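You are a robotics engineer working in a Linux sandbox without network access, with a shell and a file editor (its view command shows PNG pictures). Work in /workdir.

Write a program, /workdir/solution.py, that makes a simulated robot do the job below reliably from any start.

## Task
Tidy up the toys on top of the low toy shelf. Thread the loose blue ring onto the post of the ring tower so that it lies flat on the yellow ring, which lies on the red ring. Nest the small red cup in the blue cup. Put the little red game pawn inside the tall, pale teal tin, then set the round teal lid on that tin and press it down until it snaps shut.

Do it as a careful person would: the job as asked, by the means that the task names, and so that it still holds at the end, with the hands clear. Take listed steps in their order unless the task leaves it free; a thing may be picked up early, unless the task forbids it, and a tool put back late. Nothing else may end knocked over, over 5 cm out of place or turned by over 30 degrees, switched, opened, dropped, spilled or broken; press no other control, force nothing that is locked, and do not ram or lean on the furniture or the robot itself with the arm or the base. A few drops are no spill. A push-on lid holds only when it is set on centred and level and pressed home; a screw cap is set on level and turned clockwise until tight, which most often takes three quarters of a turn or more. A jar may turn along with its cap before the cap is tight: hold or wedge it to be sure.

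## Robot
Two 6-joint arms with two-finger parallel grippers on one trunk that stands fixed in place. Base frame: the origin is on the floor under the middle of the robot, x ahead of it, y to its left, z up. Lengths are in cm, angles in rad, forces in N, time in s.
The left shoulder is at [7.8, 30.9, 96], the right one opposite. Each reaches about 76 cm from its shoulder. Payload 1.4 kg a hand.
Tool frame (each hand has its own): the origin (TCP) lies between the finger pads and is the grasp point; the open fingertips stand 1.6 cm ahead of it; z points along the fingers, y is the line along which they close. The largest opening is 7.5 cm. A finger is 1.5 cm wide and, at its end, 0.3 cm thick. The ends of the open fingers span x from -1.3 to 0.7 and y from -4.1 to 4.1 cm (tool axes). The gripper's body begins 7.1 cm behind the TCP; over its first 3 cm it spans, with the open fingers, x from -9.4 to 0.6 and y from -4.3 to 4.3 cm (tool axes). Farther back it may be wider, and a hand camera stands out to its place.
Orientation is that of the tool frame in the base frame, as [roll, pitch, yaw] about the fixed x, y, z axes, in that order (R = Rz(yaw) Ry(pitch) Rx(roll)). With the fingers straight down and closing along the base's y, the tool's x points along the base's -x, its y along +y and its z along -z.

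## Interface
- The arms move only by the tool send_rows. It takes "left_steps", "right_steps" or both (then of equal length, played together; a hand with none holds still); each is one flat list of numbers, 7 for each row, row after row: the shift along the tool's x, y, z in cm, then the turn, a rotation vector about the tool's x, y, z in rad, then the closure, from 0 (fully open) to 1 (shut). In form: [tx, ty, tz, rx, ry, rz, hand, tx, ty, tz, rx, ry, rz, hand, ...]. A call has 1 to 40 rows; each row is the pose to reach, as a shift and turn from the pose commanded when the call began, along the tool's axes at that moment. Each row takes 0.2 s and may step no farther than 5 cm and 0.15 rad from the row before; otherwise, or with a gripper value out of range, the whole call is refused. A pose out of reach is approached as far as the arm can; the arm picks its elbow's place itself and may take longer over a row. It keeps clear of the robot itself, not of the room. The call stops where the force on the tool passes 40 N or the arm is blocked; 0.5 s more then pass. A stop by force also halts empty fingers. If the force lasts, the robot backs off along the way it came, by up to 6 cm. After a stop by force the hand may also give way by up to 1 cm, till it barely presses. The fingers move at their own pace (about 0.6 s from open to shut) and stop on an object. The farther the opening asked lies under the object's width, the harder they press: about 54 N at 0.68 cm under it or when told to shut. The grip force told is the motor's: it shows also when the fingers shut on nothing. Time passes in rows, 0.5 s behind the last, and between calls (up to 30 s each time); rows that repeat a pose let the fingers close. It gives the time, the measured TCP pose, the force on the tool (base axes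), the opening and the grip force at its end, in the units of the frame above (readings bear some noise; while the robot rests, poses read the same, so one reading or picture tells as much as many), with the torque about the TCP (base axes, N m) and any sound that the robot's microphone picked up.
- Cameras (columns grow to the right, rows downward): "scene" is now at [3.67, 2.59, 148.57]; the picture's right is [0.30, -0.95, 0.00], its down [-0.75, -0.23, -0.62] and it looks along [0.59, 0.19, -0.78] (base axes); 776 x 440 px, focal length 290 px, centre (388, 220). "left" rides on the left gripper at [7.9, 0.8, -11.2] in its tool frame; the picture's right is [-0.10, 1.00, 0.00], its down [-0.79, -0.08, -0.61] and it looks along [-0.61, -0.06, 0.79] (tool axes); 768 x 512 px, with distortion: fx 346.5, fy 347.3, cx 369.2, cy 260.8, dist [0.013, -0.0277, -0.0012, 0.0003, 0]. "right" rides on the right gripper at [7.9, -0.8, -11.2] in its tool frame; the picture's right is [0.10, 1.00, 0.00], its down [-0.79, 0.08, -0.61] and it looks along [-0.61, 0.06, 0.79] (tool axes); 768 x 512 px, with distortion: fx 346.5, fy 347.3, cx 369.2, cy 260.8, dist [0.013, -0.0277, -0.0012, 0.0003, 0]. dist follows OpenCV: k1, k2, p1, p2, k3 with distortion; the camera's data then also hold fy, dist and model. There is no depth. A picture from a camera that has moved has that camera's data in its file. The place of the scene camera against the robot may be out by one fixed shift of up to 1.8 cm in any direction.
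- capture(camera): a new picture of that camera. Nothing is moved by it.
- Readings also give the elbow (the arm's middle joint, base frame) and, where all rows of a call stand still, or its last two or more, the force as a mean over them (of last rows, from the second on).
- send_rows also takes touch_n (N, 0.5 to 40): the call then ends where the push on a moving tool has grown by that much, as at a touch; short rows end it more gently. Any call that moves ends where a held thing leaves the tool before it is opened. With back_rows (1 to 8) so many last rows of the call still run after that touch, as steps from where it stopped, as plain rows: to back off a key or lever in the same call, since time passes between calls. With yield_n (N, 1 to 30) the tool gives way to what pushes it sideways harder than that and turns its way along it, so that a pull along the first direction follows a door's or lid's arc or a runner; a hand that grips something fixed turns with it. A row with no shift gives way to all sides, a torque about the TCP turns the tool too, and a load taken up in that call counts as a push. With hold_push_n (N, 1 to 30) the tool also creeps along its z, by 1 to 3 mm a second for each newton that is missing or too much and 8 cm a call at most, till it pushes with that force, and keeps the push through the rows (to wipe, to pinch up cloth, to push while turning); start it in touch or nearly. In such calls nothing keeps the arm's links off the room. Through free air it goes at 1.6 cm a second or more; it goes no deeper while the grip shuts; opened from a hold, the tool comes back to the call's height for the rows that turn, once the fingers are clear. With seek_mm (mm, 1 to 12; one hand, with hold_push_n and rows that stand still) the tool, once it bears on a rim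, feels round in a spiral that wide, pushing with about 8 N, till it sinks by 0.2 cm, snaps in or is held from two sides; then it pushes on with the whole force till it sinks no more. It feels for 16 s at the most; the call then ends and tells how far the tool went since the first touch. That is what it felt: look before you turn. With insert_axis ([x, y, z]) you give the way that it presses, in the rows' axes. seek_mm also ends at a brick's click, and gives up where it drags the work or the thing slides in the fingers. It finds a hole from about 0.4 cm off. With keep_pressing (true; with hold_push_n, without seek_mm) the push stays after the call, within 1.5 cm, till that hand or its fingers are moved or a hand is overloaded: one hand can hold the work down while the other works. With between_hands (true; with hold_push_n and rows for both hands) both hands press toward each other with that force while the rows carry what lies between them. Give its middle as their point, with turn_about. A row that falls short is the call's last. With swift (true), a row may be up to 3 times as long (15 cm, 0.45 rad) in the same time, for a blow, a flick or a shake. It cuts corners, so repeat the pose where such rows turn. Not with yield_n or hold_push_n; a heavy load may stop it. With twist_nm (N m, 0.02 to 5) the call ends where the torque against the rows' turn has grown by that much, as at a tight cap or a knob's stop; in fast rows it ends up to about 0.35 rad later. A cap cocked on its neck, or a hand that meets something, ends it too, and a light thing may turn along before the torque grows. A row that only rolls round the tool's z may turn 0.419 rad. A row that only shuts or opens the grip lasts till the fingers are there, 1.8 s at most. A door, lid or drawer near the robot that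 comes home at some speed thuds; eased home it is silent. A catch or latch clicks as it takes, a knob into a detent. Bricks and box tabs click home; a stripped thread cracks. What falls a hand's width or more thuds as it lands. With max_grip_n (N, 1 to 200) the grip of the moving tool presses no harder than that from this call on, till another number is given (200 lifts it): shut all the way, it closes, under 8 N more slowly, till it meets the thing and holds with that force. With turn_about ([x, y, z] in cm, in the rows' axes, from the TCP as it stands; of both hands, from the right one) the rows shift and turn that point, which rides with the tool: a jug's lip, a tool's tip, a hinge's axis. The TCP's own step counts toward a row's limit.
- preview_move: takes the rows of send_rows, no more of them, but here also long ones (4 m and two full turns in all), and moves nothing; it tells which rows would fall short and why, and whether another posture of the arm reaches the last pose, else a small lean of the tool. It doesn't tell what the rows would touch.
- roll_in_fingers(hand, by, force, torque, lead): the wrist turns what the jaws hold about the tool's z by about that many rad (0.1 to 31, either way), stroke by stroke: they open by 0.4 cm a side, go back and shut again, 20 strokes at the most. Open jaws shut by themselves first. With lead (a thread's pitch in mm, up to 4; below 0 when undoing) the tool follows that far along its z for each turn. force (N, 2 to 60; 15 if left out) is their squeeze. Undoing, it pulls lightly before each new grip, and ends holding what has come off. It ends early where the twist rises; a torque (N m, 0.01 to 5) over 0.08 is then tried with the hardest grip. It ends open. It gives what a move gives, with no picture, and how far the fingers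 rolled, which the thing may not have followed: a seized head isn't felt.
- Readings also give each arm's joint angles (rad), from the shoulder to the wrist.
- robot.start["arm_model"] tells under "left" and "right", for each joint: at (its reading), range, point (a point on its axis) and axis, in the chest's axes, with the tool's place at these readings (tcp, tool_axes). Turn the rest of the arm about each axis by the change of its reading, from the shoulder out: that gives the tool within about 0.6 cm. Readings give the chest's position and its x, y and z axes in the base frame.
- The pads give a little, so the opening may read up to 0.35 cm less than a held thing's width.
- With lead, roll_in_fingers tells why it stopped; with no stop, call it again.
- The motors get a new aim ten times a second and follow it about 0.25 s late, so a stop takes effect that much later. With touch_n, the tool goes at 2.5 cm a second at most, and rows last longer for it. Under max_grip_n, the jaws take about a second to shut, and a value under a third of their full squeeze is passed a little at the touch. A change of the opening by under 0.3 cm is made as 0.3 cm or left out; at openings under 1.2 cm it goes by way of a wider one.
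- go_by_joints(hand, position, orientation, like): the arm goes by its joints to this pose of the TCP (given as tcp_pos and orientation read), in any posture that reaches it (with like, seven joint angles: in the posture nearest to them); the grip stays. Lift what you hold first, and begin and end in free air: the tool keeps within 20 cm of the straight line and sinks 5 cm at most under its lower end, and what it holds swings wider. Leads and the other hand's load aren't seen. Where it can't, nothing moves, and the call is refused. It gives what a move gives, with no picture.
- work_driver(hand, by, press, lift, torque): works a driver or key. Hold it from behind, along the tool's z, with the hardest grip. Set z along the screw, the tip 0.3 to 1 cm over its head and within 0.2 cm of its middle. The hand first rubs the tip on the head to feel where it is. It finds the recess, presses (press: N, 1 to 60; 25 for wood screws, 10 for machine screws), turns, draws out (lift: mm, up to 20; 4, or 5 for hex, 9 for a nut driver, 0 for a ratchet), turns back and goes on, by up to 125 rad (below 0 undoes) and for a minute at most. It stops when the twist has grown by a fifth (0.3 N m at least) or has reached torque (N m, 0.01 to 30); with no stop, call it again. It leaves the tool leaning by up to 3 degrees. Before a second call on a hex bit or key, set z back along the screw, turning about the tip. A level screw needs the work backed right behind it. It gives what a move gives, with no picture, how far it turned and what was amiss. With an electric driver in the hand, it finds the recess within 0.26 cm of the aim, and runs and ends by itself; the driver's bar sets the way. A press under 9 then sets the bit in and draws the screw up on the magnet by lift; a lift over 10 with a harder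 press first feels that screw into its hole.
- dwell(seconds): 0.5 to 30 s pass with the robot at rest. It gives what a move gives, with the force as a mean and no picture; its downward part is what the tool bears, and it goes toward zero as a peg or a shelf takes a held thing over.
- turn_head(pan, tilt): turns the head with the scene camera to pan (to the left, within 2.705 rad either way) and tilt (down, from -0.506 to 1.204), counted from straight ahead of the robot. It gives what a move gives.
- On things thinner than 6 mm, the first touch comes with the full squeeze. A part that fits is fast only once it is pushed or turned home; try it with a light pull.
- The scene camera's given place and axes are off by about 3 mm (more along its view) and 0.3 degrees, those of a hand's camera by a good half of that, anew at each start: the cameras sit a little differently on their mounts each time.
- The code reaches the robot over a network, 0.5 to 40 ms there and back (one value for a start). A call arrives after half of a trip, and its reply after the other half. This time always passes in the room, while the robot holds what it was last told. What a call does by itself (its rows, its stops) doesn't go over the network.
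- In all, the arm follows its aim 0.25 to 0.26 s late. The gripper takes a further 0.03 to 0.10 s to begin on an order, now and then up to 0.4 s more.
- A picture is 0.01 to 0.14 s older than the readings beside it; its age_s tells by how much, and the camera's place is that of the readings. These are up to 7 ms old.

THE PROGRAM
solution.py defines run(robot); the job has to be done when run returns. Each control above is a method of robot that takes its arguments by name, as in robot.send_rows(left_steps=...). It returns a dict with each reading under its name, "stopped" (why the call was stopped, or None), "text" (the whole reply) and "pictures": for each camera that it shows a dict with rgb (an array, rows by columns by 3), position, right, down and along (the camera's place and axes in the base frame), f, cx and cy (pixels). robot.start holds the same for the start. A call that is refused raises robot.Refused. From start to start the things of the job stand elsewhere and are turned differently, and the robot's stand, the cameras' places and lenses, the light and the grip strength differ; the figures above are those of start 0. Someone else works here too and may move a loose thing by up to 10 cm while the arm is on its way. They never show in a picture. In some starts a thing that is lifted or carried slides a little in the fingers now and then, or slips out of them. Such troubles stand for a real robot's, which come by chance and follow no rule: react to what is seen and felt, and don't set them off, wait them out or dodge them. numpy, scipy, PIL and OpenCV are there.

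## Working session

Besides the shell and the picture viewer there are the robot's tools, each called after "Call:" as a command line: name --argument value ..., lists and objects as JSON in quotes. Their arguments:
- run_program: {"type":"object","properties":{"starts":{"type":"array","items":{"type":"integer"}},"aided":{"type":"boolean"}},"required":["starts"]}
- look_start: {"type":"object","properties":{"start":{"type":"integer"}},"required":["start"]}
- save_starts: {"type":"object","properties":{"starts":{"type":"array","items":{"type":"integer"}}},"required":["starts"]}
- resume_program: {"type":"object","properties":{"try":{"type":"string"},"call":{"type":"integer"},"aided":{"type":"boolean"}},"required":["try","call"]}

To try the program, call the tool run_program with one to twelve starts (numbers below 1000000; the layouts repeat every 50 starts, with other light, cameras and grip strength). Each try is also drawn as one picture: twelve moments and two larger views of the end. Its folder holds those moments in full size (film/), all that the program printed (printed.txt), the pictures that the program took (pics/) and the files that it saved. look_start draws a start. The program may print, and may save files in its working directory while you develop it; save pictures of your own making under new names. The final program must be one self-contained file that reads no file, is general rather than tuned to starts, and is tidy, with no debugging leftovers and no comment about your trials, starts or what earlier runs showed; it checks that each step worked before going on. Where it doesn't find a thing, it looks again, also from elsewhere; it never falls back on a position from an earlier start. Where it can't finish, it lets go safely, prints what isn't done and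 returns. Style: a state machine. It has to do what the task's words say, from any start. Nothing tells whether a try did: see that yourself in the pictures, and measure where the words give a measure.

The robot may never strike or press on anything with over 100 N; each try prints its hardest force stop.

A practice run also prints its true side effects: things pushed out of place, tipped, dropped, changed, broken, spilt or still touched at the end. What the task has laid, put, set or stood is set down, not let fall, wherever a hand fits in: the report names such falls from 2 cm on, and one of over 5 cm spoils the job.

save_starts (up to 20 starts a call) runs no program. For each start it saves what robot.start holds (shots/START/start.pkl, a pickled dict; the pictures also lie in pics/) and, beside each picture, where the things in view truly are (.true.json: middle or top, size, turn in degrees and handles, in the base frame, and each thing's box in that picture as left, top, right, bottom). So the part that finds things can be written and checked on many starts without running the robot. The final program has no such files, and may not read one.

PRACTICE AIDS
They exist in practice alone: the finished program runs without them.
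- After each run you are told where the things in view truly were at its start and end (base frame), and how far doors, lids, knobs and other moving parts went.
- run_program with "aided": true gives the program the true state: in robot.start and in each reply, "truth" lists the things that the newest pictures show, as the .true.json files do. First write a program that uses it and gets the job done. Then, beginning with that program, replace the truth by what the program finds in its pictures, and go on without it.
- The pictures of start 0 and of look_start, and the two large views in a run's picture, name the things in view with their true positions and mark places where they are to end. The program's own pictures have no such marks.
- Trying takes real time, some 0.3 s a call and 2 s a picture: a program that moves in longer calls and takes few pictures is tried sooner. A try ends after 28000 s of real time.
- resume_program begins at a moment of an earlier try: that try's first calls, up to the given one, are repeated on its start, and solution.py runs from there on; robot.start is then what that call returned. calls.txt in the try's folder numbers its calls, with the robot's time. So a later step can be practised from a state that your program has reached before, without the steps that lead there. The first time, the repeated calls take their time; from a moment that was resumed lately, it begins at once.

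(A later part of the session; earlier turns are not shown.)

```bash
cd /workdir; cat src/a_base.py src/b_shapes.py src/b_tasks.py src/c_vision.py
```

```text
"""Tidies the toy shelf: ring on the tower, cup in cup, pawn in the tin, lid on the tin.

Lengths are in cm, angles in rad, poses are 4 x 4 matrices in the base frame.
"""
from collections import Counter
from contextlib import suppress
from dataclasses import dataclass, field, replace
from enum import Enum, auto
from functools import cache

import cv2
import numpy as np
from scipy.linalg import block_diag
from scipy.spatial.transform import Rotation

UP = np.array([0.0, 0.0, 1.0])
SHELF_TOP = 70.0


# ----------------------------------------------------------------------------- geometry

def turn(vector):
    return cv2.Rodrigues(np.asarray(vector, float))[0]


def turn_vector(matrix):
    return Rotation.from_matrix(matrix).as_rotvec()


def frame(place, axes=None):
    pose = np.eye(4)
    pose[:3, 3] = place
    if axes is not None:
        pose[:3, :3] = axes
    return pose


def inverse(pose):
    axes = pose[:3, :3].T
    return frame(-axes @ pose[:3, 3], axes)


def carry(pose, points):
    return np.asarray(points) @ pose[:3, :3].T + pose[:3, 3]


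def shifted(pose, shift):
    return frame(pose[:3, 3] + shift, pose[:3, :3])


def nudged(pose, change):
    """The pose shifted by change[:3] and turned about its origin by change[3:]."""
    return frame(pose[:3, 3] + change[:3], turn(change[3:]) @ pose[:3, :3])


def change_to(goal, pose):
    """The change that nudges the pose to the goal."""
    return np.r_[goal[:3, 3] - pose[:3, 3], turn_vector(goal[:3, :3] @ pose[:3, :3].T)]


def length(vector):
    return float(np.linalg.norm(vector))


def turn_onto(start, end):
    """The least turn that takes one unit vector onto another."""
    axis = np.cross(start, end)
    return turn(axis * np.arctan2(length(axis), start @ end) / (length(axis) + 1e-12))


def spread(aside, up, lean, about):
    """The covariance of a pose that is in doubt by these amounts."""
    return np.diag(np.array([aside, aside, up, lean, lean, about]) ** 2)


def box_corners(xs, ys, zs):
    return np.array([(x, y, z) for x in xs for y in ys for z in zs], float)


# ----------------------------------------------------------------------------- the toys

@dataclass
class Part:
    """A convex solid of revolution, given by (radius, height) pairs, or a flat opening."""
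    look: str
    profile: list

    def __post_init__(self):
        self.radii, self.heights = np.array(self.profile, float).T
        self.is_opening = len(self.profile) == 1
        angles = np.linspace(0, 2 * np.pi, 48, endpoint=False)
        self.points = np.vstack([np.c_[r * np.cos(angles), r * np.sin(angles), np.full(48, z)]
                                 for r, z in self.profile])


SHAPES = {
    "ring": [Part("blue", [(2.85, 0), (3.18, 0.32), (3.19, 1.42), (2.92, 1.76)]),
             Part("dark", [(1.27, 1.8)])],
    "tower": [Part("yellow", [(3.66, 3.5), (3.9, 3.78), (3.89, 4.83), (3.62, 5.18)]),
              Part("red", [(4.3, 1.68), (4.52, 1.9), (4.54, 3.06), (4.35, 3.38)]),
              Part("plain", [(0.9, 5.2), (0.9, 12.0)]),
              Part(None, [(5.5, 0), (5.5, 1.6)])],
    "red cup": [Part("red", [(2.02, 0), (2.37, 1.08), (2.54, 4.03)])],
    "blue cup": [Part("blue", [(2.35, 0), (2.8, 1.22), (2.94, 4.2)])],
    "pawn": [Part("red", [(1.25, 0), (1.27, 0.42), (0.42, 1.27)]),
             Part("red", [(0.45, 1.3), (0.36, 2.9)]),
             Part("red", [(0.42, 2.9), (0.7, 3.43), (0.28, 4.3)])],
    "tin": [Part("dark", [(4.9, 12.82)]),
            Part("teal", [(5.02, 0), (5.0, 12.8)])],
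    "lid": [Part("teal", [(5.12, 0.05), (5.14, 1.05)]),
            Part("teal", [(1.02, 2.45), (1.25, 2.72), (1.22, 3.25)]),
            Part(None, [(0.6, 1.05), (0.6, 2.45)])],
    "plant": [Part(None, [(10.0, 0), (18.0, 12.0), (18.0, 32.0)])],
}
TOYS = ("tower", "tin", "lid", "blue cup", "ring", "red cup", "pawn")
# The angles from the vertical at which a toy's axis comes to rest when it has fallen over.
FALLEN_TILTS = {"red cup": (1.51, np.pi), "pawn": (1.76,), "ring": (np.pi / 2,)}


@dataclass
class Thing:
    """A toy. Its frame lies in the middle of its foot, with z along its axis.

    A loose one need not rest squarely on the shelf.
    """
    name: str
    pose: np.ndarray
    parts: list = None
    is_loose: bool = False

    def __post_init__(self):
        self.parts = self.parts or SHAPES[self.name]

    @property
    def place(self):
        return self.pose[:3, 3]

    @property
    def axis(self):
        return self.pose[:3, 2]

    @property
    def tilt(self):
        return float(np.arccos(np.clip(self.axis[2], -1, 1)))

    @property
    def has_fallen(self):
        return self.tilt > 0.3

    @property
    def middle(self):
        return self.place + self.axis * self.height / 2

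    @property
    def radius(self):
        return max(part.radii.max() for part in self.parts)

    @property
    def height(self):
        return max(part.heights.max() for part in self.parts)

    @property
    def points(self):
        return carry(self.pose, np.vstack([part.points[::4] for part in self.parts]))

    def tipped(self, tilt, heading, spot):
        """A copy that leans by tilt toward the heading and rests with its middle over the spot."""
        copy = replace(self, pose=frame(0, turn(heading * UP) @ turn([0, tilt, 0])))
        copy.pose[:3, 3] = spot - np.r_[copy.middle[:2], copy.points[:, 2].min()]
        return copy

    def distance(self, points):
        """About how far the points lie outside the thing, taken as solid."""
        local = carry(inverse(self.pose), points)
        out, up = np.hypot(local[..., 0], local[..., 1]), local[..., 2]
        nearest = np.inf
        for part in self.parts:
            if not part.is_opening:
                aside = out - np.interp(up, part.heights, part.radii)
                beyond = np.maximum(part.heights[0] - up, up - part.heights[-1])
                gap = np.where((aside > 0) & (beyond > 0), np.hypot(aside, beyond),
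                               np.maximum(aside, beyond))
                nearest = np.minimum(nearest, gap)
        return nearest



# ----------------------------------------------------------------------------- the jobs

FULL_OPENING = 7.5


@dataclass(frozen=True)
class Job:
    """The thing is gripped at grip_height, where it is so wide, bite cm behind the fingertips.

    Its foot has to pass the target's rim and go down to the seat. A target's wall, given by its
    radius, may keep the fingers from taking it all the way.
    """
    wording: str
    thing: str
    target: str
    width: float
    grip_height: float
    bite: float
    force: float
    rim: float
    seat: float
    tolerance: float
    wall: float = 0.0
    best_tilt: float = 0.4

    @property
    def opening(self):
        return min(self.width + 2.4, FULL_OPENING)

    @property
    def release_opening(self):
        return min(self.width + 1.0, FULL_OPENING) if self.wall else self.opening

    def top_parts(self, lift=0.0):
        """What shows of the thing once it is seated, raised by lift."""
        parts = []
        for part in SHAPES[self.thing]:
            heights = np.unique(np.maximum(part.heights, self.rim - self.seat if self.wall else 0))
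            if len(heights) > 1:
                parts.append(Part(part.look, np.c_[np.interp(heights, part.heights, part.radii), heights + lift]))
        return parts

    @property
    def end_shape(self):
        return SHAPES[self.target] + self.top_parts(self.seat)


RING = Job("thread the blue ring onto the post", "ring", "tower",
           width=6.4, grip_height=1.45, bite=0.9, force=25, rim=12.0, seat=5.2, tolerance=0.12)
CUP = Job("nest the red cup in the blue cup", "red cup", "blue cup",
          width=5.1, grip_height=3.95, bite=0.9, force=15, rim=4.2, seat=0.9, tolerance=0.2, wall=2.85)
PAWN = Job("put the pawn in the tin", "pawn", "tin",
           width=1.4, grip_height=3.45, bite=0.6, force=20, rim=12.8, seat=0.4, tolerance=0.2, wall=4.92)
LID = Job("press the lid onto the tin", "lid", "tin",
          width=2.46, grip_height=3.0, bite=1.3, force=45, rim=12.8, seat=12.8, tolerance=0.13, best_tilt=0.55)
JOBS = (RING, CUP, PAWN, LID)

# ----------------------------------------------------------------------------- pictures

LEAST_CONTRAST = {"red": 0.2, "blue": 0.25, "yellow": 0.2, "teal": 0.045, "dark": 0.45, "plain": 0.16}


def likeness(look, colours):
    """How much the colours have of a look, largely regardless of the light's strength."""
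    red, green, blue = colours[..., 0], colours[..., 1], colours[..., 2]
    if look == "red":
        return (red - green) / (red + green + 12)
    if look == "blue":
        return (blue - red) / (blue + red + 12)
    if look == "teal":
        return np.minimum((green - red) / (green + red + 20), 0.12)
    if look == "yellow":
        return (green - blue) / (green + blue + 40) - 2 * np.maximum(likeness("red", colours) - 0.17, 0)
    return -np.log(red + green + blue + 30)


class View:
    """A picture with its camera. blind marks the pixels that the robot itself covers."""

    def __init__(self, picture):
        axes = np.column_stack([picture["right"], picture["down"], picture["along"]])
        self.pose = frame(picture["position"], Rotation.from_matrix(axes).as_matrix())
        self.focal = np.array([picture["f"], picture.get("fy", picture["f"])])
        self.centre = np.array([picture["cx"], picture["cy"]])
        self.distortion = np.array(picture.get("dist", np.zeros(5)), float)
        self.image = np.asarray(picture["rgb"], np.float32)[..., :3]
        self.blind = np.zeros(self.image.shape[:2], np.uint8)

    def project(self, points):
        local = carry(inverse(self.pose), points)
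        x, y = (local[..., :2] / np.maximum(local[..., 2:], 0.5)).T
        k1, k2, p1, p2, k3 = self.distortion
        square = np.minimum(x * x + y * y, 2.2)
        gain = 1 + square * (k1 + square * (k2 + square * k3))
        bent = np.array([x * gain + 2 * p1 * x * y + p2 * (square + 2 * x * x),
                         y * gain + 2 * p2 * x * y + p1 * (square + 2 * y * y)])
        return bent.T * self.focal + self.centre

    def depth(self, points):
        return (points - self.pose[:3, 3]) @ self.pose[:3, 2]

    def on_level(self, pixels, height):
        """Where the rays through the pixels meet the level plane of that height."""
        flat = (np.asarray(pixels, float).reshape(-1, 1, 2) - self.centre) / self.focal
        flat = cv2.undistortPoints(flat, np.eye(3), self.distortion).reshape(-1, 2)
        rays = np.c_[flat, np.ones(len(flat))] @ self.pose[:3, :3].T
        return self.pose[:3, 3] + rays * (height - self.pose[2, 3]) / rays[:, 2:]

    def colours(self, pixels):
        pixels = pixels.astype(np.float32)
        return cv2.remap(self.image, pixels[..., 0], pixels[..., 1], cv2.INTER_LINEAR,
                         borderMode=cv2.BORDER_REPLICATE)

    def shows(self, pixels):
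        rows, columns = self.blind.shape
        x, y = np.round(pixels).astype(int).T
        inside = (x > 3) & (x < columns - 4) & (y > 3) & (y < rows - 4)
        return (inside & (self.blind[np.clip(y, 0, rows - 1), np.clip(x, 0, columns - 1)] == 0)).T

    def paint(self, mask, points, margin=0, value=1):
        """Fills the convex hull of the points in the mask."""
        points = points[self.depth(points) > 1]
        if len(points) > 2:
            hull = cv2.convexHull(np.round(self.project(points) * 8).astype(np.int32))
            cv2.fillConvexPoly(mask, hull, value, shift=3)
            if margin:
                cv2.polylines(mask, [hull], True, value, 2 * margin, shift=3)


def hidden(eye, points, things):
    """Which of the points have one of the things between them and the eye."""
    covered = np.zeros(len(points), bool)
    reach = np.linalg.norm(points - eye, axis=1)
    rays = (points - eye) / reach[:, None]
    for thing in things:
        middle = thing.middle - eye
        along = rays @ middle
        chord = thing.radius ** 2 + thing.height ** 2 / 4 - (middle @ middle - along ** 2)
        half = np.sqrt(np.maximum(chord, 0))
        first, last = along - half, np.minimum(along + half, reach - 0.1)
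        near = np.flatnonzero((chord > 0) & (last > first))
        if len(near):
            steps = np.linspace(first[near], last[near], 24).T
            covered[near] |= (thing.distance(eye + rays[near, None] * steps[..., None]) < -0.05).any(axis=1)
    return covered


def outline(view, thing, part):
    """Points along the part's outline in the picture, and the outward normals there."""
    points = carry(thing.pose, part.points)
    eye = carry(inverse(thing.pose), view.pose[:3, 3])
    if view.depth(points).min() < 1 or (part.is_opening and eye[2] < part.heights[0] + 2):
        return np.zeros((0, 3)), np.zeros((0, 2))
    pixels = view.project(points)
    order = cv2.convexHull(pixels.astype(np.float32), returnPoints=False).ravel()
    order = np.r_[order, order[0]]
    sides = np.diff(pixels[order], axis=0)
    spans = np.linalg.norm(sides, axis=1) + 1e-9
    walked = np.r_[0, np.cumsum(spans)]
    stops = np.linspace(0, walked[-1], int(np.clip(walked[-1] / 4, 16, 100)), endpoint=False) + 0.01
    side = np.searchsorted(walked, stops) - 1
    share = ((stops - walked[side]) / spans[side])[:, None]
    normals = np.c_[sides[side, 1], -sides[side, 0]] / spans[side, None]
    return points[order[side]] * (1 - share) + points[order[side + 1]] * share, normals


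def find_edges(view, look, pixels, normals, reach):
    """How far along each normal the edge of that look lies (px), nan where there is none."""
    offsets = np.arange(-reach - 4, reach + 5)
    lines = pixels[:, None] + normals[:, None] * offsets[:, None]
    across = normals[:, None, ::-1] * [1, -1]
    colours = sum(view.colours(lines + across * k) for k in (-1, 0, 1)) / 3
    inner = (colours[:, 1:-7] + colours[:, 2:-6]) / 2
    outer = (colours[:, 6:-2] + colours[:, 7:-1]) / 2
    if look == "plain":
        contrast = np.linalg.norm(np.log((inner + 15) / (outer + 15)), axis=2)
    else:
        contrast = likeness(look, inner) - likeness(look, outer)
    sharpness = np.linalg.norm(colours[:, 5:-3] - colours[:, 3:-5], axis=2)
    sharpness /= np.linalg.norm(inner - outer, axis=2) + 5
    merit = contrast * np.minimum(sharpness, 1) * (1 - 0.4 * (offsets[4:-4] / reach) ** 2)
    best = np.argmax(np.where(view.shows(lines[:, 4:-4]), merit, -1), axis=1)
    each = np.arange(len(pixels))
    step = inner[each, best] - outer[each, best]
    window = colours[each[:, None], best[:, None] + np.arange(2, 7)] - outer[each, best][:, None]
    filled = np.einsum("nkc,nc->nk", window, step) / ((step ** 2).sum(axis=1)[:, None] + 1e-6)
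    found = offsets[best + 4] + np.clip(filled, 0, 1).sum(axis=1) - 2.5
    least = LEAST_CONTRAST[look] * (1 if reach > 4 else 0.6)
    good = (contrast[each, best] > least) & (best > 0) & (best < 2 * reach)
    return np.where(good, found, np.nan)


def backdrop(view, part, things):
    """A mask of where other parts of the same colour show, against which the part has no edge."""
    mask = np.zeros_like(view.blind)
    for thing in sorted(things, key=lambda thing: -view.depth(thing.place)):
        alike = [other for other in thing.parts if other is not part and other.look == part.look]
        for other in alike:
            view.paint(mask, carry(thing.pose, other.points))
        for other in thing.parts:
            if alike and other.is_opening:
                view.paint(mask, carry(thing.pose, other.points), value=0)
    return mask


def measure(view, thing, things, reach):
    """The thing's visible outline points, their normals, and the offsets to the edges found."""
    found = [(np.zeros((0, 3)), np.zeros((0, 2)), np.zeros(0))]
    for part in thing.parts:
        if part.look is None or (part.look == "plain" and reach > 5):
            continue
        points, normals = outline(view, thing, part)
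        pixels = view.project(points)
        keep = view.shows(pixels)
        keep[keep] = ~hidden(view.pose[:3, 3], points[keep], things)
        if not part.is_opening and keep.any():
            x, y = np.round(pixels[keep] + 2 * normals[keep]).astype(int).T
            keep[keep] = backdrop(view, part, things)[y, x] == 0
        if keep.any():
            found.append((points[keep], normals[keep],
                          find_edges(view, part.look, pixels[keep], normals[keep], reach)))
    return [np.concatenate(column) for column in zip(*found)]


@dataclass
class Match:
    """How many outline points of a thing should show, and how many lie on an edge."""
    expected: int = 0
    confirmed: float = 0.0

    @property
    def share(self):
        return self.confirmed / max(self.expected, 1)

    @property
    def weight(self):
        return 2 * self.confirmed - self.expected

    @property
    def is_fair(self):
        return self.confirmed > 10 and self.share > 0.35


@dataclass
class Fit:
    """The matches by name, the change of the camera's pose, and the doubt left about that."""
    matches: dict
    change: np.ndarray
    doubt: np.ndarray

    @property
    def confirmed(self):
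        return sum(match.confirmed for match in self.matches.values())


def pixel_slopes(view, points, normals):
    """How fast each point's pixel moves along its normal as the point moves in space."""
    local = carry(inverse(view.pose), points)
    along = normals * view.focal / local[:, 2:]
    return np.c_[along, -(along * local[:, :2]).sum(axis=1) / local[:, 2]] @ view.pose[:3, :3].T


def robust_step(rows, misses, prior, total, reach):
    """One least-squares step that passes over stray edges, and the information behind it."""
    step = np.zeros(len(prior))
    for scale in np.geomspace(reach, max(reach / 6, 0.7), 5):
        weights = 1 / (1 + ((misses - rows @ step) / scale) ** 2) ** 2 / max(scale, 1.2) ** 2
        information = (rows.T * weights) @ rows + prior
        step = np.linalg.solve(information, rows.T @ (weights * misses) - prior @ total)
    return step, information


def fit_view(view, things, doubts, reaches, camera_doubt=None, pivot=(0, 0, 0), held=None):
    """Moves the camera and the things till their outlines lie on the picture's edges.

    doubts gives for each thing to be fitted the covariance of its pose, and camera_doubt that
    of the camera, which turns about the pivot. The held thing rides with the camera.
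    """
    fitted = [thing for thing in things if thing.name in doubts]
    camera_doubt = 1e-10 * np.eye(6) if camera_doubt is None else camera_doubt
    prior = np.linalg.inv(block_diag(camera_doubt, *[doubts[thing.name] for thing in fitted]))
    total, pivot, matches = np.zeros(len(prior)), frame(pivot), {}
    for reach in reaches:
        rows, misses, owners, slack = [np.zeros((0, len(prior)))], [np.zeros(0)], [], []
        for k, thing in enumerate(fitted):
            points, normals, offsets = measure(view, thing, things, reach)
            matches[thing.name] = Match(len(points))
            seen = np.isfinite(offsets)
            points, slopes = points[seen], pixel_slopes(view, points[seen], normals[seen])
            row = np.zeros((len(points), len(prior)))
            row[:, 6 * k + 6:6 * k + 12] = np.c_[slopes, np.cross(points - thing.place, slopes)]
            if thing is not held:
                row[:, :6] = -np.c_[slopes, np.cross(points - pivot[:3, 3], slopes)]
            rows.append(row)
            misses.append(offsets[seen])
            owners += [thing.name] * len(points)
            slack.extend(np.hypot(0.8, 0.07 * np.linalg.norm(slopes, axis=1)))
        rows, misses = np.vstack(rows), np.concatenate(misses)
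        step, information = robust_step(rows, misses, prior, total, reach)
        for name, miss in zip(owners, (misses - rows @ step) / slack):
            matches[name].confirmed += np.exp(-miss ** 2 / 2)
        total += step
        for k, thing in enumerate(fitted):
            thing.pose = nudged(thing.pose, step[6 * k + 6:6 * k + 12])
        motion = nudged(pivot, step[:6]) @ inverse(pivot)
        view.pose, pivot = motion @ view.pose, frame(carry(motion, pivot[:3, 3]))
        if held is not None:
            held.pose = motion @ held.pose
    return Fit(matches, total[:6], np.linalg.inv(information)[:6, :6])
```

```bash
cd /workdir; cat src/d_shelf.py src/e_hand_shape.py src/f_hand.py
```

```text
# ----------------------------------------------------------------------------- the shelf

SHELF_DEPTH = 31.0
WOOD = np.array([1.19, 1.0, 0.6])
ON_SHELF = spread(1.5, 0.01, 0.001, 0.4)
STANDING = spread(0.4, 0.02, 0.002, 0.1)
LOOSE = spread(0.5, 0.8, 0.1, 0.1)


def level_grid(xs, ys):
    return np.stack(np.broadcast_arrays(xs[:, None], ys[None], SHELF_TOP), axis=-1)


class Shelf:
    """The shelf's top, which reaches from front to the wall at back, and the things on it."""

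    def __init__(self, view):
        xs = np.arange(45, 95, 0.5)
        colours = view.colours(view.project(level_grid(xs, np.arange(-25.0, 30.0))))
        greyness = np.median(likeness("blue", colours), axis=1)
        self.back = xs[1:-1][np.argmax(greyness[2:] - greyness[:-2])]
        self.front = self.back - SHELF_DEPTH
        self.things = {}
        self.shapes = dict(SHAPES)
        self.gains = {}

    def balance(self, view, camera):
        """Takes the camera's colour cast out of the view, as judged by the shelf's wood."""
        if camera not in self.gains:
            grid = level_grid(np.arange(self.front + 5, self.back - 5), np.arange(-25.0, 30.0))
            pixels = view.project(grid.reshape(-1, 3))
            wood = np.median(view.colours(pixels[None])[0][view.shows(pixels)], axis=0)
            self.gains[camera] = np.clip(WOOD * wood[1] / wood, 0.7, 1.4).astype(np.float32)
        view.image = view.image * self.gains[camera]

    def find_plant(self, view):
        """Marks the room that the pot plant's leaves take."""
        red, green, blue = np.moveaxis(view.image, 2, 0)
        leaves = ((green > 1.08 * red) & (green > 1.5 * blue) & (green > 25)).astype(np.uint8)
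        count, labels, stats, _ = cv2.connectedComponentsWithStats(cv2.dilate(leaves, np.ones((9, 9))))
        for label in sorted(range(1, count), key=lambda label: -stats[label, cv2.CC_STAT_AREA]):
            points = view.on_level(np.argwhere((labels == label) & (leaves > 0))[:, ::-1], SHELF_TOP + 22)
            x, y = np.median(points[:, 0]), np.percentile(points[:, 1], 1) + 16
            if len(points) > 400 and self.front < x < self.back:
                self.things["plant"] = Thing("plant", frame([x, y, SHELF_TOP]))
                return

    def distance(self, points):
        """How far the points lie above the shelf or in front of it, at the least."""
        return np.maximum(points[..., 2] - SHELF_TOP, self.front - 1 - points[..., 0])

    def copies(self):
        return [replace(thing) for thing in self.things.values() if thing.name in TOYS]

    def seated(self, job):
        """The job's thing where it is meant to end."""
        return Thing(job.thing, frame(self.things[job.target].place + UP * job.seat), is_loose=True)

    def is_at_target(self, job):
        """Whether the job's thing lies on or in its target, however well."""
        thing, target = self.things.get(job.thing), self.things.get(job.target)
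        if thing is None or target is None:
            return False
        return length((thing.middle - target.place)[:2]) < 0.7 * target.radius

    def join(self, job):
        """Makes a toy that has been put away a part of the one that bears it."""
        del self.things[job.thing]
        self.things[job.target].parts = self.shapes[job.target] = job.end_shape

    def likely_places(self, view, thing, count):
        """The places where a patch of the thing's colour and size stands out most."""
        part = thing.parts[0]
        grid = level_grid(np.arange(self.front - 1, self.back, 0.7), np.arange(-50, 45, 0.7))
        places = grid.reshape(-1, 3)
        for other in self.things.values():
            if other.name != "plant":
                places = places[other.distance(places + 0.3 * UP) > 0.6 * part.radii.min()]
        low, high = (0, thing.height) if thing.name == "pawn" else part.heights[[0, -1]]
        middles = places + UP * (low + high) / 2
        rays = middles - view.pose[:3, 3]
        rays /= np.linalg.norm(rays, axis=1)[:, None]
        steep, flat = -rays[:, 2:], np.linalg.norm(rays[:, :2], axis=1)[:, None] + 1e-6
        right = np.cross(rays, UP) / flat
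        up = np.cross(right, rays) * (part.radii.max() * steep + (high - low) / 2 * flat)
        angles = np.linspace(0, 2 * np.pi, 10, endpoint=False)[:, None]
        rim = right[:, None] * part.radii.max() * np.cos(angles) + up[:, None] * np.sin(angles)
        inner, outer = (view.project(middles[:, None] + size * rim) for size in (0.55, 1.4))
        contrast = likeness(part.look, view.colours(inner)) - likeness(part.look, view.colours(outer))
        merit = (contrast * view.shows(inner)).mean(axis=1)
        found = []
        while len(found) < count and merit.max() > 0.3 * LEAST_CONTRAST[part.look]:
            found.append(places[np.argmax(merit)])
            merit[np.linalg.norm(places - found[-1], axis=1) < part.radii.max() + 1] = 0
        return found

    def upsets(self, name, standing):
        """The ways in which a toy that seems to stand at those places may lean or lie instead."""
        for thing in standing:
            yield replace(thing, is_loose=True)
            for tilt in FALLEN_TILTS.get(name, ()):
                for heading in np.linspace(0, 2 * np.pi, 8 if tilt < np.pi else 1, endpoint=False):
                    yield thing.tipped(tilt, heading, thing.place)
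        if name == RING.thing:
            yield from self.propped(Thing(name, np.eye(4), is_loose=True))
        if name == CUP.thing and CUP.target in self.things:
            yield from self.perched(CUP)

    def propped(self, thing):
        """The ways in which a flat thing may lean against one of the others."""
        for other in self.copies():
            for heading in np.linspace(0, 2 * np.pi, 16, endpoint=False):
                away = turn(heading * UP)[:, 0]
                leaning = thing.tipped(1.0, heading, other.place + away * (other.radius + thing.radius))
                leaning.pose[:3, 3] -= away * other.distance(leaning.points).min()
                yield leaning

    def perched(self, job):
        """The ways in which the job's thing may be stuck askew in its target's mouth."""
        for tilt in (0.5, 1.0, 1.5):
            for heading in np.linspace(0, 2 * np.pi, 8, endpoint=False):
                thing = self.seated(job).tipped(tilt, heading, self.things[job.target].place)
                thing.pose[2, 3] += SHELF_TOP + job.rim + 0.3 + 0.8 * tilt - thing.middle[2]
                yield thing

    def tried(self, view, guesses, trust=1.0):
        """Those of the guessed things that can be fitted to the view, with weight and match."""
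        for guess in guesses:
            thing = replace(guess)
            scale = view.focal[0] / max(view.depth(thing.place), 10)
            reaches = [max(3, round(scale * reach)) for reach in (1.6, 1.0, 0.6, 0.3, 0, 0)]
            doubts = {thing.name: LOOSE if thing.is_loose else ON_SHELF}
            match = fit_view(view, [thing, *self.things.values()], doubts, reaches).matches[thing.name]
            sunk = guess.points[:, 2].min() - thing.points[:, 2].min()
            if match.share > 0.5 and match.confirmed > 9 and sunk < 0.7 and self.has_room_for(thing):
                yield trust * match.weight, match, thing

    def candidates(self, view, name, known, sure, with_upsets):
        """Things of that name that fit the view. Upset ones count only where no other is sure."""
        standing = [Thing(name, frame(place), self.shapes[name])
                    for place in self.likely_places(view, Thing(name, np.eye(4), self.shapes[name]), 4)]
        guesses = standing + [thing for thing in known if thing.name == name]
        for job in JOBS:
            if job.thing == name and job.target in self.things:
                guesses.append(replace(self.seated(job), parts=job.top_parts()))
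            if job.target == name and job.thing not in self.things and (top := job.top_parts(job.seat)):
                places = self.likely_places(view, Thing(name, np.eye(4), top), 2) + [guess.place for guess in guesses]
                guesses += [Thing(name, frame(place), job.end_shape) for place in places]
        found = sorted(self.tried(view, guesses), key=lambda candidate: -candidate[0])
        if found and found[0][1].share > sure:
            return [candidate for candidate in found if candidate[1].share > sure]
        return found + list(self.tried(view, self.upsets(name, standing), trust=0.8)) if with_upsets else []

    def has_room_for(self, thing):
        """Whether the thing stays out of the others, but for the one that is meant to take it."""
        targets = [job.target for job in JOBS if job.thing == thing.name and thing.is_loose]
        return all(other.distance(thing.middle) > 0.5 * thing.radius
                   for other in self.things.values() if other.name not in targets)

    def search(self, view, names, sure):
        """Finds those things in the view, the surest first. What the view can't show stays as it was."""
        known = [self.things.pop(name) for name in names if name in self.things]
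        for with_upsets in (False, True):
            found = [candidate for name in names if name not in self.things
                     for candidate in self.candidates(view, name, known, sure, with_upsets)]
            for _, _, thing in sorted(found, key=lambda candidate: -candidate[0]):
                if thing.name not in self.things and self.has_room_for(thing):
                    self.things[thing.name] = replace(thing, parts=self.shapes[thing.name])
        for thing in known:
            if len(measure(view, thing, [thing, *self.things.values()], 3)[0]) < 12:
                self.things.setdefault(thing.name, thing)

# ----------------------------------------------------------------------------- the robot's shape

# Cuts through a finger in the tool frame: z, least x, greatest x, thickness.
FINGER_CUTS = [(1.6, -0.4, 0.6, 0.3), (1.0, -1.2, 0.6, 0.4), (-1.05, -3.0, 0.6, 0.85),
               (-4.3, -6.8, 0.6, 2.3), (-5.3, -9.3, 0.6, 2.8), (-7.1, -9.4, 0.6, 2.8)]
# Edges of an open finger that its camera sees, as lines through points in the tool frame.
FINGER_EDGES = [[(0.6, 4.1, 1.2), (0.6, 4.49, -0.95), (0.6, 6.0, -4.65)],
                [(-4.0, 3.94, -2.2), (-2.0, 3.8, -0.1), (-1.4, 3.79, 0.6)]]


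def gripper_pieces(opening):
    """Convex pieces, by their corners in the tool frame, that make up fingers and slides."""
    pieces = [box_corners((-9.4, 0.6), (-4.4, 4.4), (-5.8, -8.6))]
    for side in (-1, 1):
        cuts = [box_corners((low, high), side * (opening / 2 + np.array([0, thick])), [z])
                for z, low, high, thick in FINGER_CUTS]
        pieces += [np.vstack(pair) for pair in zip(cuts, cuts[1:])]
    return pieces


@cache
def finger_points(opening):
    """Points on the fingers' outer faces, in the tool frame."""
    cuts = np.array(FINGER_CUTS[::-1]).T
    points = []
    for z in np.arange(1.6, -5.9, -0.5):
        low, high, thick = (np.interp(z, cuts[0], column) for column in cuts[1:])
        points += [(x, side * (opening / 2 + thick), z) for side in (-1, 1)
                   for x in np.linspace(low, high, int(high - low) + 2)]
    return np.array(points)


# Balls (x, y, z, radius) in the tool frame that take in the gripper's body and its camera.
BODY_BALLS = np.array(
    [(x, y, -6.6, 0.5) for x in np.linspace(-8.9, 0.1, 10) for y in np.linspace(-3.9, 3.9, 9)]
    + [(x, y, -9.0, 1.2) for x in np.linspace(-8.2, -0.6, 4) for y in (-3.2, 0, 3.2)]
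    + [(x, 0, -12.0, 1.4) for x in (0.0, 2.0, 4.0, 6.0)]
    + [(8.5, y, -12.0, 2.3) for y in (-0.8, 0.8)]
    + [(-4.4, 0, z, 3.4) for z in (-11.0, -14.0)])


class Arm:
    """Kinematics. The joints are swing, shoulder, elbow, wrist pitch, wrist side and roll."""
    SHOULDER_OUT, UPPER, FORE, FORE_BEND, WRIST, HAND, TCP_ASIDE = 2.0, 26.4, 25.22, 0.2402, 7.4, 16.63, 4.4
    LOW = np.array([-2.0, -1.53, 0.47, -1.53, -1.53, -2.05])
    HIGH = np.array([2.0, 2.05, 3.05, 1.53, 1.53, 2.05])

    def __init__(self, start, side):
        points = np.array(start["arm_model"][side]["point"]) + start["chest position"]
        self.base = np.r_[points[0, :2], points[1, 2]]

    def chain(self, joints):
        """The tool's pose, the joints' places and their axes."""
        swing, shoulder, elbow, pitch, side, roll = joints
        out = np.array([np.cos(swing), np.sin(swing), 0])
        aside = np.array([-out[1], out[0], 0])

        def leaning(angle):
            return np.sin(angle) * out + np.cos(angle) * UP

        link, under = leaning(shoulder + elbow + pitch), leaning(shoulder + elbow + pitch + np.pi / 2)
        places = np.cumsum([self.base, self.SHOULDER_OUT * out, self.UPPER * leaning(shoulder),
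                            self.FORE * leaning(shoulder + elbow - self.FORE_BEND),
                            self.WRIST * link, np.zeros(3)], axis=0)
        z = np.cos(side) * link + np.sin(side) * aside
        across = np.cos(side) * aside - np.sin(side) * link
        x = np.cos(roll) * under + np.sin(roll) * across
        y = np.cos(roll) * across - np.sin(roll) * under
        pose = frame(places[5] + self.HAND * z + self.TCP_ASIDE * x, np.column_stack([x, y, z]))
        return pose, places, np.array([UP, aside, aside, aside, -under, z])

    def pose(self, joints):
        return self.chain(joints)[0]

    def joints(self, pose, least_elbow=FORE_BEND):
        """The joints for a pose; for one beyond reach, those that stretch toward it."""
        x, _, z, place = pose[:3].T
        wrist = place - self.HAND * z - self.TCP_ASIDE * x - self.base
        swing = np.arctan2(wrist[1], wrist[0])
        out = np.array([np.cos(swing), np.sin(swing), 0])
        aside = np.array([-out[1], out[0], 0])
        side, lean = np.arcsin(z @ aside), np.arctan2(z @ out, z[2]) % (2 * np.pi)
        link, under = np.sin(lean) * out + np.cos(lean) * UP, np.cos(lean) * out - np.sin(lean) * UP
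        roll = np.arctan2(x @ (np.cos(side) * aside - np.sin(side) * link), x @ under)
        far = wrist @ out - self.SHOULDER_OUT - self.WRIST * np.sin(lean)
        high = wrist[2] - self.WRIST * np.cos(lean)
        cosine = (far ** 2 + high ** 2 - self.UPPER ** 2 - self.FORE ** 2) / (2 * self.UPPER * self.FORE)
        bend = max(np.arccos(np.clip(cosine, -1, 1)), least_elbow - self.FORE_BEND)
        shoulder = np.arctan2(far, high) - np.arctan2(self.FORE * np.sin(bend),
                                                      self.UPPER + self.FORE * np.cos(bend))
        elbow = bend + self.FORE_BEND
        return np.array([swing, shoulder, elbow, lean - shoulder - elbow, side, roll])

    def leeway(self, joints):
        """How far the joints are from their limits. For the elbow, the reach that is left counts."""
        spare_reach = (joints[2] - self.FORE_BEND) ** 2 / 2 - 0.01
        return float(min(*(joints - self.LOW), *(self.HIGH - joints), spare_reach))

    def link_balls(self, joints):
        """Balls (x, y, z, radius) that take in the forearm and the wrist."""
        _, places, axes = self.chain(joints)
        middles = [(places[2] + places[3]) / 2, places[3], places[4], places[4] + 6.5 * axes[4]]
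        return np.c_[middles, [4.0, 5.0, 4.5, 5.0]]

    def jacobian(self, joints):
        pose, places, axes = self.chain(joints)
        return np.vstack([np.cross(axes, pose[:3, 3] - places).T, axes.T])


def tool_axes(tilt, heading):
    """Fingers down, then leaning by tilt toward the heading; they close along a level line."""
    return turn(heading * UP) @ turn([0, -tilt, 0]) @ np.diag([-1.0, 1.0, -1.0])



# ----------------------------------------------------------------------------- a hand

STIFFNESS = np.array([8000, 8000, 8000, 2000, 1000, 1000])  # N cm / rad
FRICTION_LAG = np.array([0.004, 0.015, 0.007, 0.009, 0.003, 0.003])  # at a reach of 50 cm
STRETCHED_ELBOW = 0.8
BACKLASH = np.array([0.0017, 0.0006, 0.0003, 0.0004, 0.0009, 0.0005])
WOBBLE = spread(0.2, 0.2, 0.005, 0.005)
RUN_UP = 2.8


class Setback(Exception):
    """A step has not worked out."""


class Hand:
    """An arm with its gripper and camera.

    The tool's true pose follows from the joints' readings and twelve errors: an offset for each
    joint and a change of the pose as a whole. A Kalman filter learns them from the pictures.
    """

    def __init__(self, robot, side):
        self.robot, self.side, self.reply = robot, side, robot.start
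        self.arm = Arm(robot.start, side)
        self.inward = 1 if side == "right" else -1
        self.aim = self.arm.pose(self.joints)
        self.mount = inverse(self.aim) @ View(robot.start["pictures"][side]).pose
        self.way = np.ones(6)
        self.trim = np.zeros(3)
        self.sounds = ""
        self.opening = FULL_OPENING
        self.errors = np.zeros(12)
        slopes = self.arm.jacobian([0, 0.3, 1.6, 1.0, 0, 0])[:3]
        offsets = np.linalg.inv(np.eye(6) / 0.07 ** 2 + slopes.T @ slopes / 0.8 ** 2)
        self.doubt = block_diag(offsets, spread(1.5, 0.3, 0.004, 0.008))
        self.has_looked = False

    # ---- where it is

    def take(self, reply):
        self.reply = reply
        self.listen(reply)

    def listen(self, reply):
        self.sounds += str(reply.get("heard") or "")

    def reading(self, name):
        return self.reply[f"{self.side}_{name}"]

    @property
    def joints(self):
        swing, shoulder, _, elbow, pitch, side, roll = self.reading("joint angles")
        return np.array([self.inward * swing, shoulder, elbow, pitch,
                         self.inward * (np.pi / 2 - side), self.inward * roll])

    @property
    def offsets(self):
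        return self.errors[:6] - BACKLASH * self.way

    def pose_at(self, joints):
        return nudged(self.arm.pose(joints + self.offsets), self.errors[6:])

    @property
    def pose(self):
        return self.pose_at(self.joints)

    def joints_for(self, pose):
        least_elbow = Arm.LOW[2] + max(self.offsets[2], 0)
        return self.arm.joints(nudged(pose, -self.errors[6:]), least_elbow) - self.offsets

    def leeway(self, pose):
        joints = self.joints_for(pose)
        return min(self.arm.leeway(joints), self.arm.leeway(joints + self.offsets))

    def error_slopes(self):
        return np.c_[self.arm.jacobian(self.joints + self.offsets), np.eye(6)]

    def pose_doubt(self):
        return self.error_slopes() @ self.doubt @ self.error_slopes().T

    def learn(self, pose, doubt):
        """Takes in the tool's pose as a picture has shown it."""
        gain = self.doubt @ self.error_slopes().T @ np.linalg.inv(self.pose_doubt())
        self.doubt = self.doubt + gain @ (doubt - self.pose_doubt()) @ gain.T
        self.errors += gain @ change_to(pose, self.pose)
        self.errors[6:] += change_to(pose, self.pose)
        self.has_looked = True

    # ---- its camera

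    def view(self):
        reply = self.robot.capture(camera=self.side)
        self.listen(reply)
        view = View(reply["pictures"][self.side])
        view.pose = self.pose @ self.mount
        if not self.has_looked:
            self.find_fingers(view)
        for piece in gripper_pieces(self.reading("gripper_width")):
            view.paint(view.blind, carry(self.pose, piece), margin=6)
        return view

    def find_fingers(self, view):
        """Corrects the camera's place on the gripper by the edges of the open fingers."""
        tool, total = self.pose, np.zeros(3)
        for reach in (16, 10, 6, 4):
            rows, misses = [], []
            for edge, side in ((edge, side) for edge in FINGER_EDGES for side in (-1, 1)):
                line = np.vstack([np.linspace(*ends, 8, endpoint=False) for ends in zip(edge, edge[1:])])
                points = carry(tool, line * [1, side, 1])
                pixels = view.project(points)
                normals = np.gradient(pixels, axis=0)[:, ::-1] * [side, -side]
                normals /= np.linalg.norm(normals, axis=1)[:, None]
                offsets = find_edges(view, "dark", pixels, normals, reach)
                rows.extend(-pixel_slopes(view, points, normals)[np.isfinite(offsets)])
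                misses.extend(offsets[np.isfinite(offsets)])
            step, _ = robust_step(np.reshape(rows, (-1, 3)), np.array(misses), np.eye(3) / 0.15 ** 2,
                                  total, reach)
            total += step
            view.pose = shifted(view.pose, step)
        self.mount = inverse(tool) @ view.pose

    # ---- its moves

    def send(self, poses, **options):
        """Commands the poses in turn. A stop is a setback."""
        steps = []
        for start, end in zip([self.aim, *poses], poses):
            change = change_to(end, start)
            count = int(max(length(change[:3]) / 4.5, length(change[3:]) / 0.13)) + 1
            steps += [nudged(start, change * (k + 1) / count) for k in range(count)]
        for first in range(0, len(steps), 40):
            rows = []
            for pose in steps[first:first + 40]:
                local = inverse(self.aim) @ pose
                rows += [*local[:3, 3], *turn_vector(local[:3, :3]), 1 - self.opening / FULL_OPENING]
            self.take(self.robot.send_rows(**{f"{self.side}_steps": list(map(float, rows))}, **options))
            self.aim = pose
            if stop := self.reply["stopped"]:
                self.reset_aim()
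                raise Setback(f"the {self.side} arm was stopped: {stop}")

    def reset_aim(self):
        """Makes the pose that the arm has its commanded pose, which a stop leaves unknown."""
        place, angles = self.reading("tcp_pos"), self.reading("orientation")
        self.aim = frame(place, Rotation.from_euler("xyz", angles).as_matrix())
        with suppress(self.robot.Refused):
            self.take(self.robot.go_by_joints(hand=self.side, position=place, orientation=angles,
                                              like=self.reading("joint angles")))

    def follow(self, path):
        """Takes the joints along the path, each led by the lag that its friction causes.

        A stretched arm goes slowly, for there the hand strays from its readings in quick moves.
        """
        start, lead, poses = self.joints, np.zeros(6), []
        reach = length((self.arm.pose(path[-1])[:3, 3] - self.arm.base)[:2])
        lag = FRICTION_LAG * [1, reach / 50, 1, 1, 1, 1]
        for last, goal in zip([start, *path], path):
            count = 1 + int(np.abs(goal - last).max() / 0.02) * (min(last[2], goal[2]) < STRETCHED_ELBOW)
            for joints in np.linspace(last, goal, count + 1)[1:]:
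                lead = np.clip(lead + (goal - last) / count, -lag, lag)
                poses.append(self.arm.pose(np.clip(joints + lead, Arm.LOW - 0.03, Arm.HIGH)))
        self.way = np.where(np.abs(lead) > 0.002, np.sign(lead), self.way)
        self.doubt[6:, 6:] += WOBBLE * np.clip(np.abs(path[-1] - start).max() / 0.3, 0.1, 1)
        self.send([*poses, poses[-1]])

    def swing_to(self, joints, pace=2.5):
        """Goes by the joints, easing in and out, at about pace cm a row."""
        start, self.trim = self.joints, np.zeros(3)
        poses = [self.arm.pose(between) for between in np.linspace(start, joints, 9)]
        changes = np.array([change_to(*pair) for pair in zip(poses, poses[1:])])
        extent = np.linalg.norm(changes * [1, 1, 1, 28, 28, 28], axis=1).sum()
        self.follow([start + (joints - start) * share for share in easing(extent / pace)])

    def slide_to(self, pose, pace=0.8):
        """Goes along a straight line, easing in and out, at about pace cm a row."""
        start = self.pose
        change = change_to(shifted(pose, self.trim), start)
        extent = length(change * [1, 1, 1, 15, 15, 15])
        self.follow([np.clip(self.joints_for(nudged(start, change * share)), Arm.LOW, Arm.HIGH)
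                     for share in easing(extent / pace)])

    def approach(self, pose, way_back):
        """Comes to the pose with a run-up, since the joints stick and jump in short moves.

        What friction leaves of the way is much the same each time, and is made up for in the next.
        """
        if change_to(self.pose, pose)[:3] @ way_back < 0.6 * RUN_UP:
            self.slide_to(shifted(pose, RUN_UP * way_back))
        self.slide_to(pose)
        self.trim = np.clip(self.trim + 0.6 * change_to(pose, self.pose)[:3], -0.5, 0.5)

    def push_down(self, force):
        """Aims each joint so far past its place that the tool pushes straight down."""
        aim = self.joints - self.arm.jacobian(self.joints)[2] * force / STIFFNESS
        start = self.arm.joints(self.aim)
        self.send([self.arm.pose(start + (aim - start) * share) for share in (0.25, 0.5, 0.75, 1, 1, 1)])

    def set_fingers(self, opening, force=30):
        self.opening = opening
        self.send([self.aim] * 2, max_grip_n=force)


def easing(rows):
    """Shares of a way, one for each of at least so many rows, with a soft start and end."""
    return (1 - np.cos(np.linspace(0, np.pi, int(rows) + 3)[1:])) / 2
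```

```bash
cd /workdir; cat src/g_plan.py
```

```text
# ----------------------------------------------------------------------------- planning

PARKED = np.array([-0.6, -0.35, 1.85, 1.4, 0, 0])
OVERLOOKING = np.array([0.45, -0.1, 1.95, 0.95, 0, 0])
TILTS = np.radians(np.arange(10, 71, 4))
WIDE_TILTS = np.radians(np.arange(-32, 63, 6))
HEADINGS = np.radians([0, -12, 12, -25, 25, -40, 40, -60, 60])
WIDE_HEADINGS = np.radians([0, -30, 30, -60, 60, -90, 90])
SKEWS = np.radians([0, -25, 25, -50, 50])
TRAVEL_HEIGHT = SHELF_TOP + 16
STAND_OFF = 7.0
HOVER = 1.0
SPARE_REACH = 0.7
BEST_MERIT = 3.75


def grasp_pose(shelf, job, tilt, heading):
    """The tool's pose in which the fingers, leaning by tilt toward the heading, take the job's thing."""
    thing, axes = shelf.things[job.thing], tool_axes(tilt, heading)
    if job is not PAWN:
        across = axes[:, 1] - thing.axis * (axes[:, 1] @ thing.axis)
        axes = turn_onto(axes[:, 1], across / length(across)) @ axes
    height = job.grip_height if thing.tilt < 1 else thing.height * (0.8 if thing.tilt < 2.4 else 0.35)
    pad = [0.1 - 0.42 * job.bite, 0, 1.6 - 0.91 * job.bite]
    pose = frame(thing.place + height * thing.axis - axes @ pad, axes)
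    floor = SHELF_TOP + (job.rim if job.wall and shelf.is_at_target(job) else 0)
    return shifted(pose, UP * max(floor + 0.15 - carry(pose, finger_points(0))[:, 2].min(), 0))


def tool_for(hold, foot, heading):
    """The tool's pose that has the held frame upright with its origin at that place."""
    axes = tool_axes(0, heading)
    axes = turn_onto(axes @ hold[:3, 2], UP) @ axes
    return frame(foot - axes @ hold[:3, 3], axes)


def hold_under(load, tilt, ahead=0.0):
    """The frame that stands upright under the load's points while the tool leans by tilt."""
    axes = tool_axes(tilt, 0)
    points = load @ axes.T
    return frame(np.r_[points[:, :2].mean(axis=0) - [ahead, 0], points[:, 2].min()] @ axes, axes.T)


def way_back(pose):
    """The direction halfway between upward and backward along the fingers."""
    way = UP - pose[:3, 2]
    return way / length(way)


def backed(pose, distance):
    return shifted(pose, distance * way_back(pose))


@dataclass(order=True)
class Stance:
    """A pose of the tool, with its heading and the held frame that it sets so high above a place."""
    merit: float = -np.inf
    pose: np.ndarray = field(default=None, compare=False)
    heading: float = field(default=0.0, compare=False)
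    hold: np.ndarray = field(default=None, compare=False)
    height: float = field(default=0.0, compare=False)


class Planner:
    """Finds poses and ways for a hand that keep clear of the shelf, the wall and the things."""

    def __init__(self, shelf, hand):
        self.shelf, self.hand = shelf, hand

    def gaps(self, path, opening, load=None, near=None):
        """The least gap at each of the joint positions. load has points in the tool frame.

        The fingers may touch the thing named near, and then the shelf as well.
        """
        hand = self.hand
        tips = finger_points(round(opening, 1))
        tips = tips if load is None else np.vstack([tips, load])
        local = np.vstack([np.c_[tips, np.zeros(len(tips))], BODY_BALLS])
        balls = np.array([np.vstack([np.c_[carry(hand.pose_at(joints), local[:, :3]), local[:, 3]],
                                     hand.arm.link_balls(joints + hand.offsets) + [*hand.errors[6:9], 0]])
                          for joints in path])
        points, spared = balls[..., :3], np.where(np.arange(balls.shape[1]) < len(tips), 100.0, 0)
        gaps = np.minimum(self.shelf.back - points[..., 0], self.shelf.distance(points) + spared * bool(near))
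        for thing in self.shelf.things.values():
            close = np.hypot(*(points[..., :2] - thing.place[:2]).T).T < thing.radius + 9
            distances = thing.distance(points[close]) + (spared * close)[close] * (thing.name == near)
            gaps[close] = np.minimum(gaps[close], distances)
        return (gaps - balls[..., 3]).min(axis=1)

    def merit(self, poses, thing, opening):
        """How good a row of poses at the thing is. The last one is to give a view of it."""
        leeway = min(map(self.hand.leeway, poses))
        eyes = [(pose @ self.hand.mount)[:3, 3] for pose in poses]
        if leeway < 0.02 or min(eye[2] for eye in eyes) < SHELF_TOP + 2:
            return -np.inf
        gap = self.gaps(map(self.hand.joints_for, poses), opening, near=thing.name).min()
        if gap < -0.2:
            return -np.inf
        others = [other for other in self.shelf.things.values() if other.name != thing.name]
        covered = hidden(eyes[-1], thing.points, others).mean()
        return (min(gap, 2.0) + 3 * min(gap - 0.8, 0) - 3 * covered
                + 5 * min(leeway, 0.35) + 15 * min(leeway - 0.17, 0))

    def headings(self, place, turns=HEADINGS):
        """Headings to try at a place, each with its cost."""
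        x, y, _ = place - self.hand.arm.base
        return [(np.arctan2(y, x) + turned, 0.4 * abs(turned)) for turned in turns]

    def pick_stance(self, job, tilt):
        thing, best = self.shelf.things[job.thing], Stance()
        headings = self.headings(thing.place)
        if thing.has_fallen and thing.tilt < 2.4:
            headings = [(np.arctan2(thing.axis[1], thing.axis[0]) + end + turned, 2 * abs(turned))
                        for turned in SKEWS for end in (0, np.pi)]
        for heading, cost in headings:
            if BEST_MERIT - cost > best.merit:
                pose = grasp_pose(self.shelf, job, tilt, heading)
                grip = inverse(pose) @ thing.pose
                upright_at = tilt if job is PAWN else np.arctan2(-grip[0, 2], -grip[2, 2])
                poses = [backed(pose, distance) for distance in (0, STAND_OFF / 2, STAND_OFF)]
                merit = self.merit(poses, thing, job.opening) - cost - abs(upright_at - job.best_tilt) ** 1.5 * 1.5
                best = max(best, Stance(merit, pose, heading, grip))
        return best

    def place_stance(self, job, grip):
        target, best = self.shelf.things[job.target], Stance()
        load = Thing(job.thing, grip).points
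        holds = [grip]
        if job is PAWN:
            holds = [hold_under(load, tilt, ahead) for tilt in TILTS for ahead in (-1.6, -0.8, 0, 0.8, 1.6)]
        for height, hold in sorted(((self.lowest_foot(job, hold), hold) for hold in holds),
                                   key=lambda pair: pair[0]):
            fall = max(height - job.seat - 2.5, 0) * (0.4 if job is PAWN else 1)
            for heading, cost in self.headings(target.place):
                if BEST_MERIT - cost - fall > best.merit:
                    pose = tool_for(hold, target.place + UP * height, heading)
                    hover = shifted(pose, UP * (job.rim + HOVER - height))
                    beyond = shifted(hover, turn(heading * UP) @ [SPARE_REACH, 0, RUN_UP])
                    if self.hand.leeway(pose) > 0.02:
                        poses = [beyond, hover] if job is PAWN else [beyond, pose, hover]
                        merit = self.merit(poses, target, job.release_opening)
                        best = max(best, Stance(merit - cost - fall, pose, heading, hold, height))
        return best

    @staticmethod
    def lowest_foot(job, hold):
        """How low the held frame can go in the target before the gripper comes near its wall."""
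        if not job.wall:
            return job.seat
        fingers = np.vstack([finger_points(job.width), finger_points(job.release_opening)])
        balls = np.vstack([np.c_[fingers, np.zeros(len(fingers))], BODY_BALLS])
        points = carry(inverse(hold), balls[:, :3])
        over_wall = np.abs(np.hypot(points[:, 0], points[:, 1]) - job.wall) < balls[:, 3] + 0.5
        return max(job.seat, (job.rim + 0.3 - points[:, 2] + balls[:, 3])[over_wall].max(initial=0))

    def rest_stance(self, job, grip):
        """Where the held thing is best set on the shelf: in the open, and as upright as can be."""
        shelf, best = self.shelf, Stance()
        spots = level_grid(np.arange(shelf.front + 8, shelf.back - 7, 3.0), np.arange(-21.0, 22, 3)).reshape(-1, 3)
        room = np.min([thing.distance(spots + UP) for thing in shelf.things.values()], axis=0)
        appeal = np.minimum(room, 9) - 0.1 * np.linalg.norm(spots[:, :2] - [shelf.front, 0], axis=1)
        load = Thing(job.thing, grip).points
        holds = [grip] + [hold_under(load, tilt) for tilt in WIDE_TILTS]
        for hold in sorted(holds, key=lambda hold: -hold[:3, 2] @ grip[:3, 2]):
            askew = 5 * length(hold[:3, 2] - grip[:3, 2])
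            for spot in spots[np.argsort(-appeal)[:12]]:
                for heading, cost in self.headings(spot, WIDE_HEADINGS):
                    if BEST_MERIT - cost - askew > best.merit:
                        pose = tool_for(hold, spot, heading)
                        merit = self.merit([pose, backed(pose, STAND_OFF)], Thing(job.thing, pose @ grip), job.opening)
                        best = max(best, Stance(merit - cost - askew, pose, heading, hold))
        return best

    def view_stance(self, thing, slant):
        """Where the hand best looks at the thing from above the tall toys, turned by about slant."""
        best = Stance()
        for tilt in (0.2, 0.4, 0.6):
            for heading, cost in self.headings(thing.place):
                axes = tool_axes(tilt, heading + slant)
                pose = frame(thing.middle + axes[:, 2] * (TRAVEL_HEIGHT + 4 - thing.middle[2]) / axes[2, 2], axes)
                best = max(best, Stance(self.merit([pose], thing, self.hand.opening) - cost - tilt, pose))
        return best

    def retreats(self, joints, load):
        """Ways, as lists of joint positions, that lead from a place to above the tall toys."""
        pose = self.hand.pose_at(joints)
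        rise = TRAVEL_HEIGHT - carry(pose, finger_points(0) if load is None else load)[:, 2].min()
        ways = [UP - back * pose[:3, 2] for back in (0, 1, 3)]
        raised = [np.clip(self.hand.joints_for(shifted(pose, way * max(rise, 4) / way[2])),
                          Arm.LOW + 0.05, Arm.HIGH - 0.05) for way in ways]
        folded = np.r_[joints[0], PARKED[1:]]
        return [[]] * int(rise < 1.5) + [[stop] for stop in raised] + [[raised[1], folded], [folded]]

    def route(self, goal, load=None):
        """The joint positions by which the hand gets to the goal on the shortest clear way."""
        start, opening = self.hand.joints, self.hand.opening
        routes = [np.array([start, *out, *back[::-1], goal])
                  for out in self.retreats(start, load) for back in self.retreats(goal, load)]
        if length(change_to(self.hand.pose_at(goal), self.hand.pose)[:3]) < 3:
            routes.append(np.array([start, goal]))
        ends = self.gaps([start, goal], opening, load)
        shortfalls = []
        routes.sort(key=lambda route: np.linalg.norm(np.diff(route, axis=0), axis=1).sum() + 0.1 * len(route))
        for route in routes:
            path = np.vstack([np.linspace(a, b, int(length(b - a) / 0.06) + 2) for a, b in zip(route, route[1:])])
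            from_ends = np.linalg.norm(path[:, None] - [start, goal], axis=2)
            wanted = np.minimum((ends - 0.2 + 6 * from_ends).min(axis=1), 2.5)
            shortfalls.append((wanted - self.gaps(path, opening, load)).max())
            if shortfalls[-1] < 0:
                break
        if min(shortfalls) > 1.5:
            raise Setback(f"the {self.hand.side} hand has no clear way")
        return routes[np.argmin(shortfalls)][1:]


@dataclass
class Plan:
    merit: float
    hand: Hand
    tilt: float
    heading: float


def plan_job(shelf, hands, job):
    """The hand, tilt and heading with which the thing is best taken.

    A grip that can't take it to its target will do if need be, for it can be set down on the way.
    """
    plans = []
    for hand in hands:
        planner = Planner(shelf, hand)
        for tilt in WIDE_TILTS if shelf.things[job.thing].has_fallen else TILTS:
            pick = planner.pick_stance(job, tilt)
            if pick.pose is not None:
                place = max(planner.place_stance(job, pick.hold).merit, -6)
                plans.append(Plan(pick.merit + place, hand, tilt, pick.heading))
    if not plans:
        raise Setback(f"no hand can get at the {job.thing}")
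    return max(plans, key=lambda plan: plan.merit)
```

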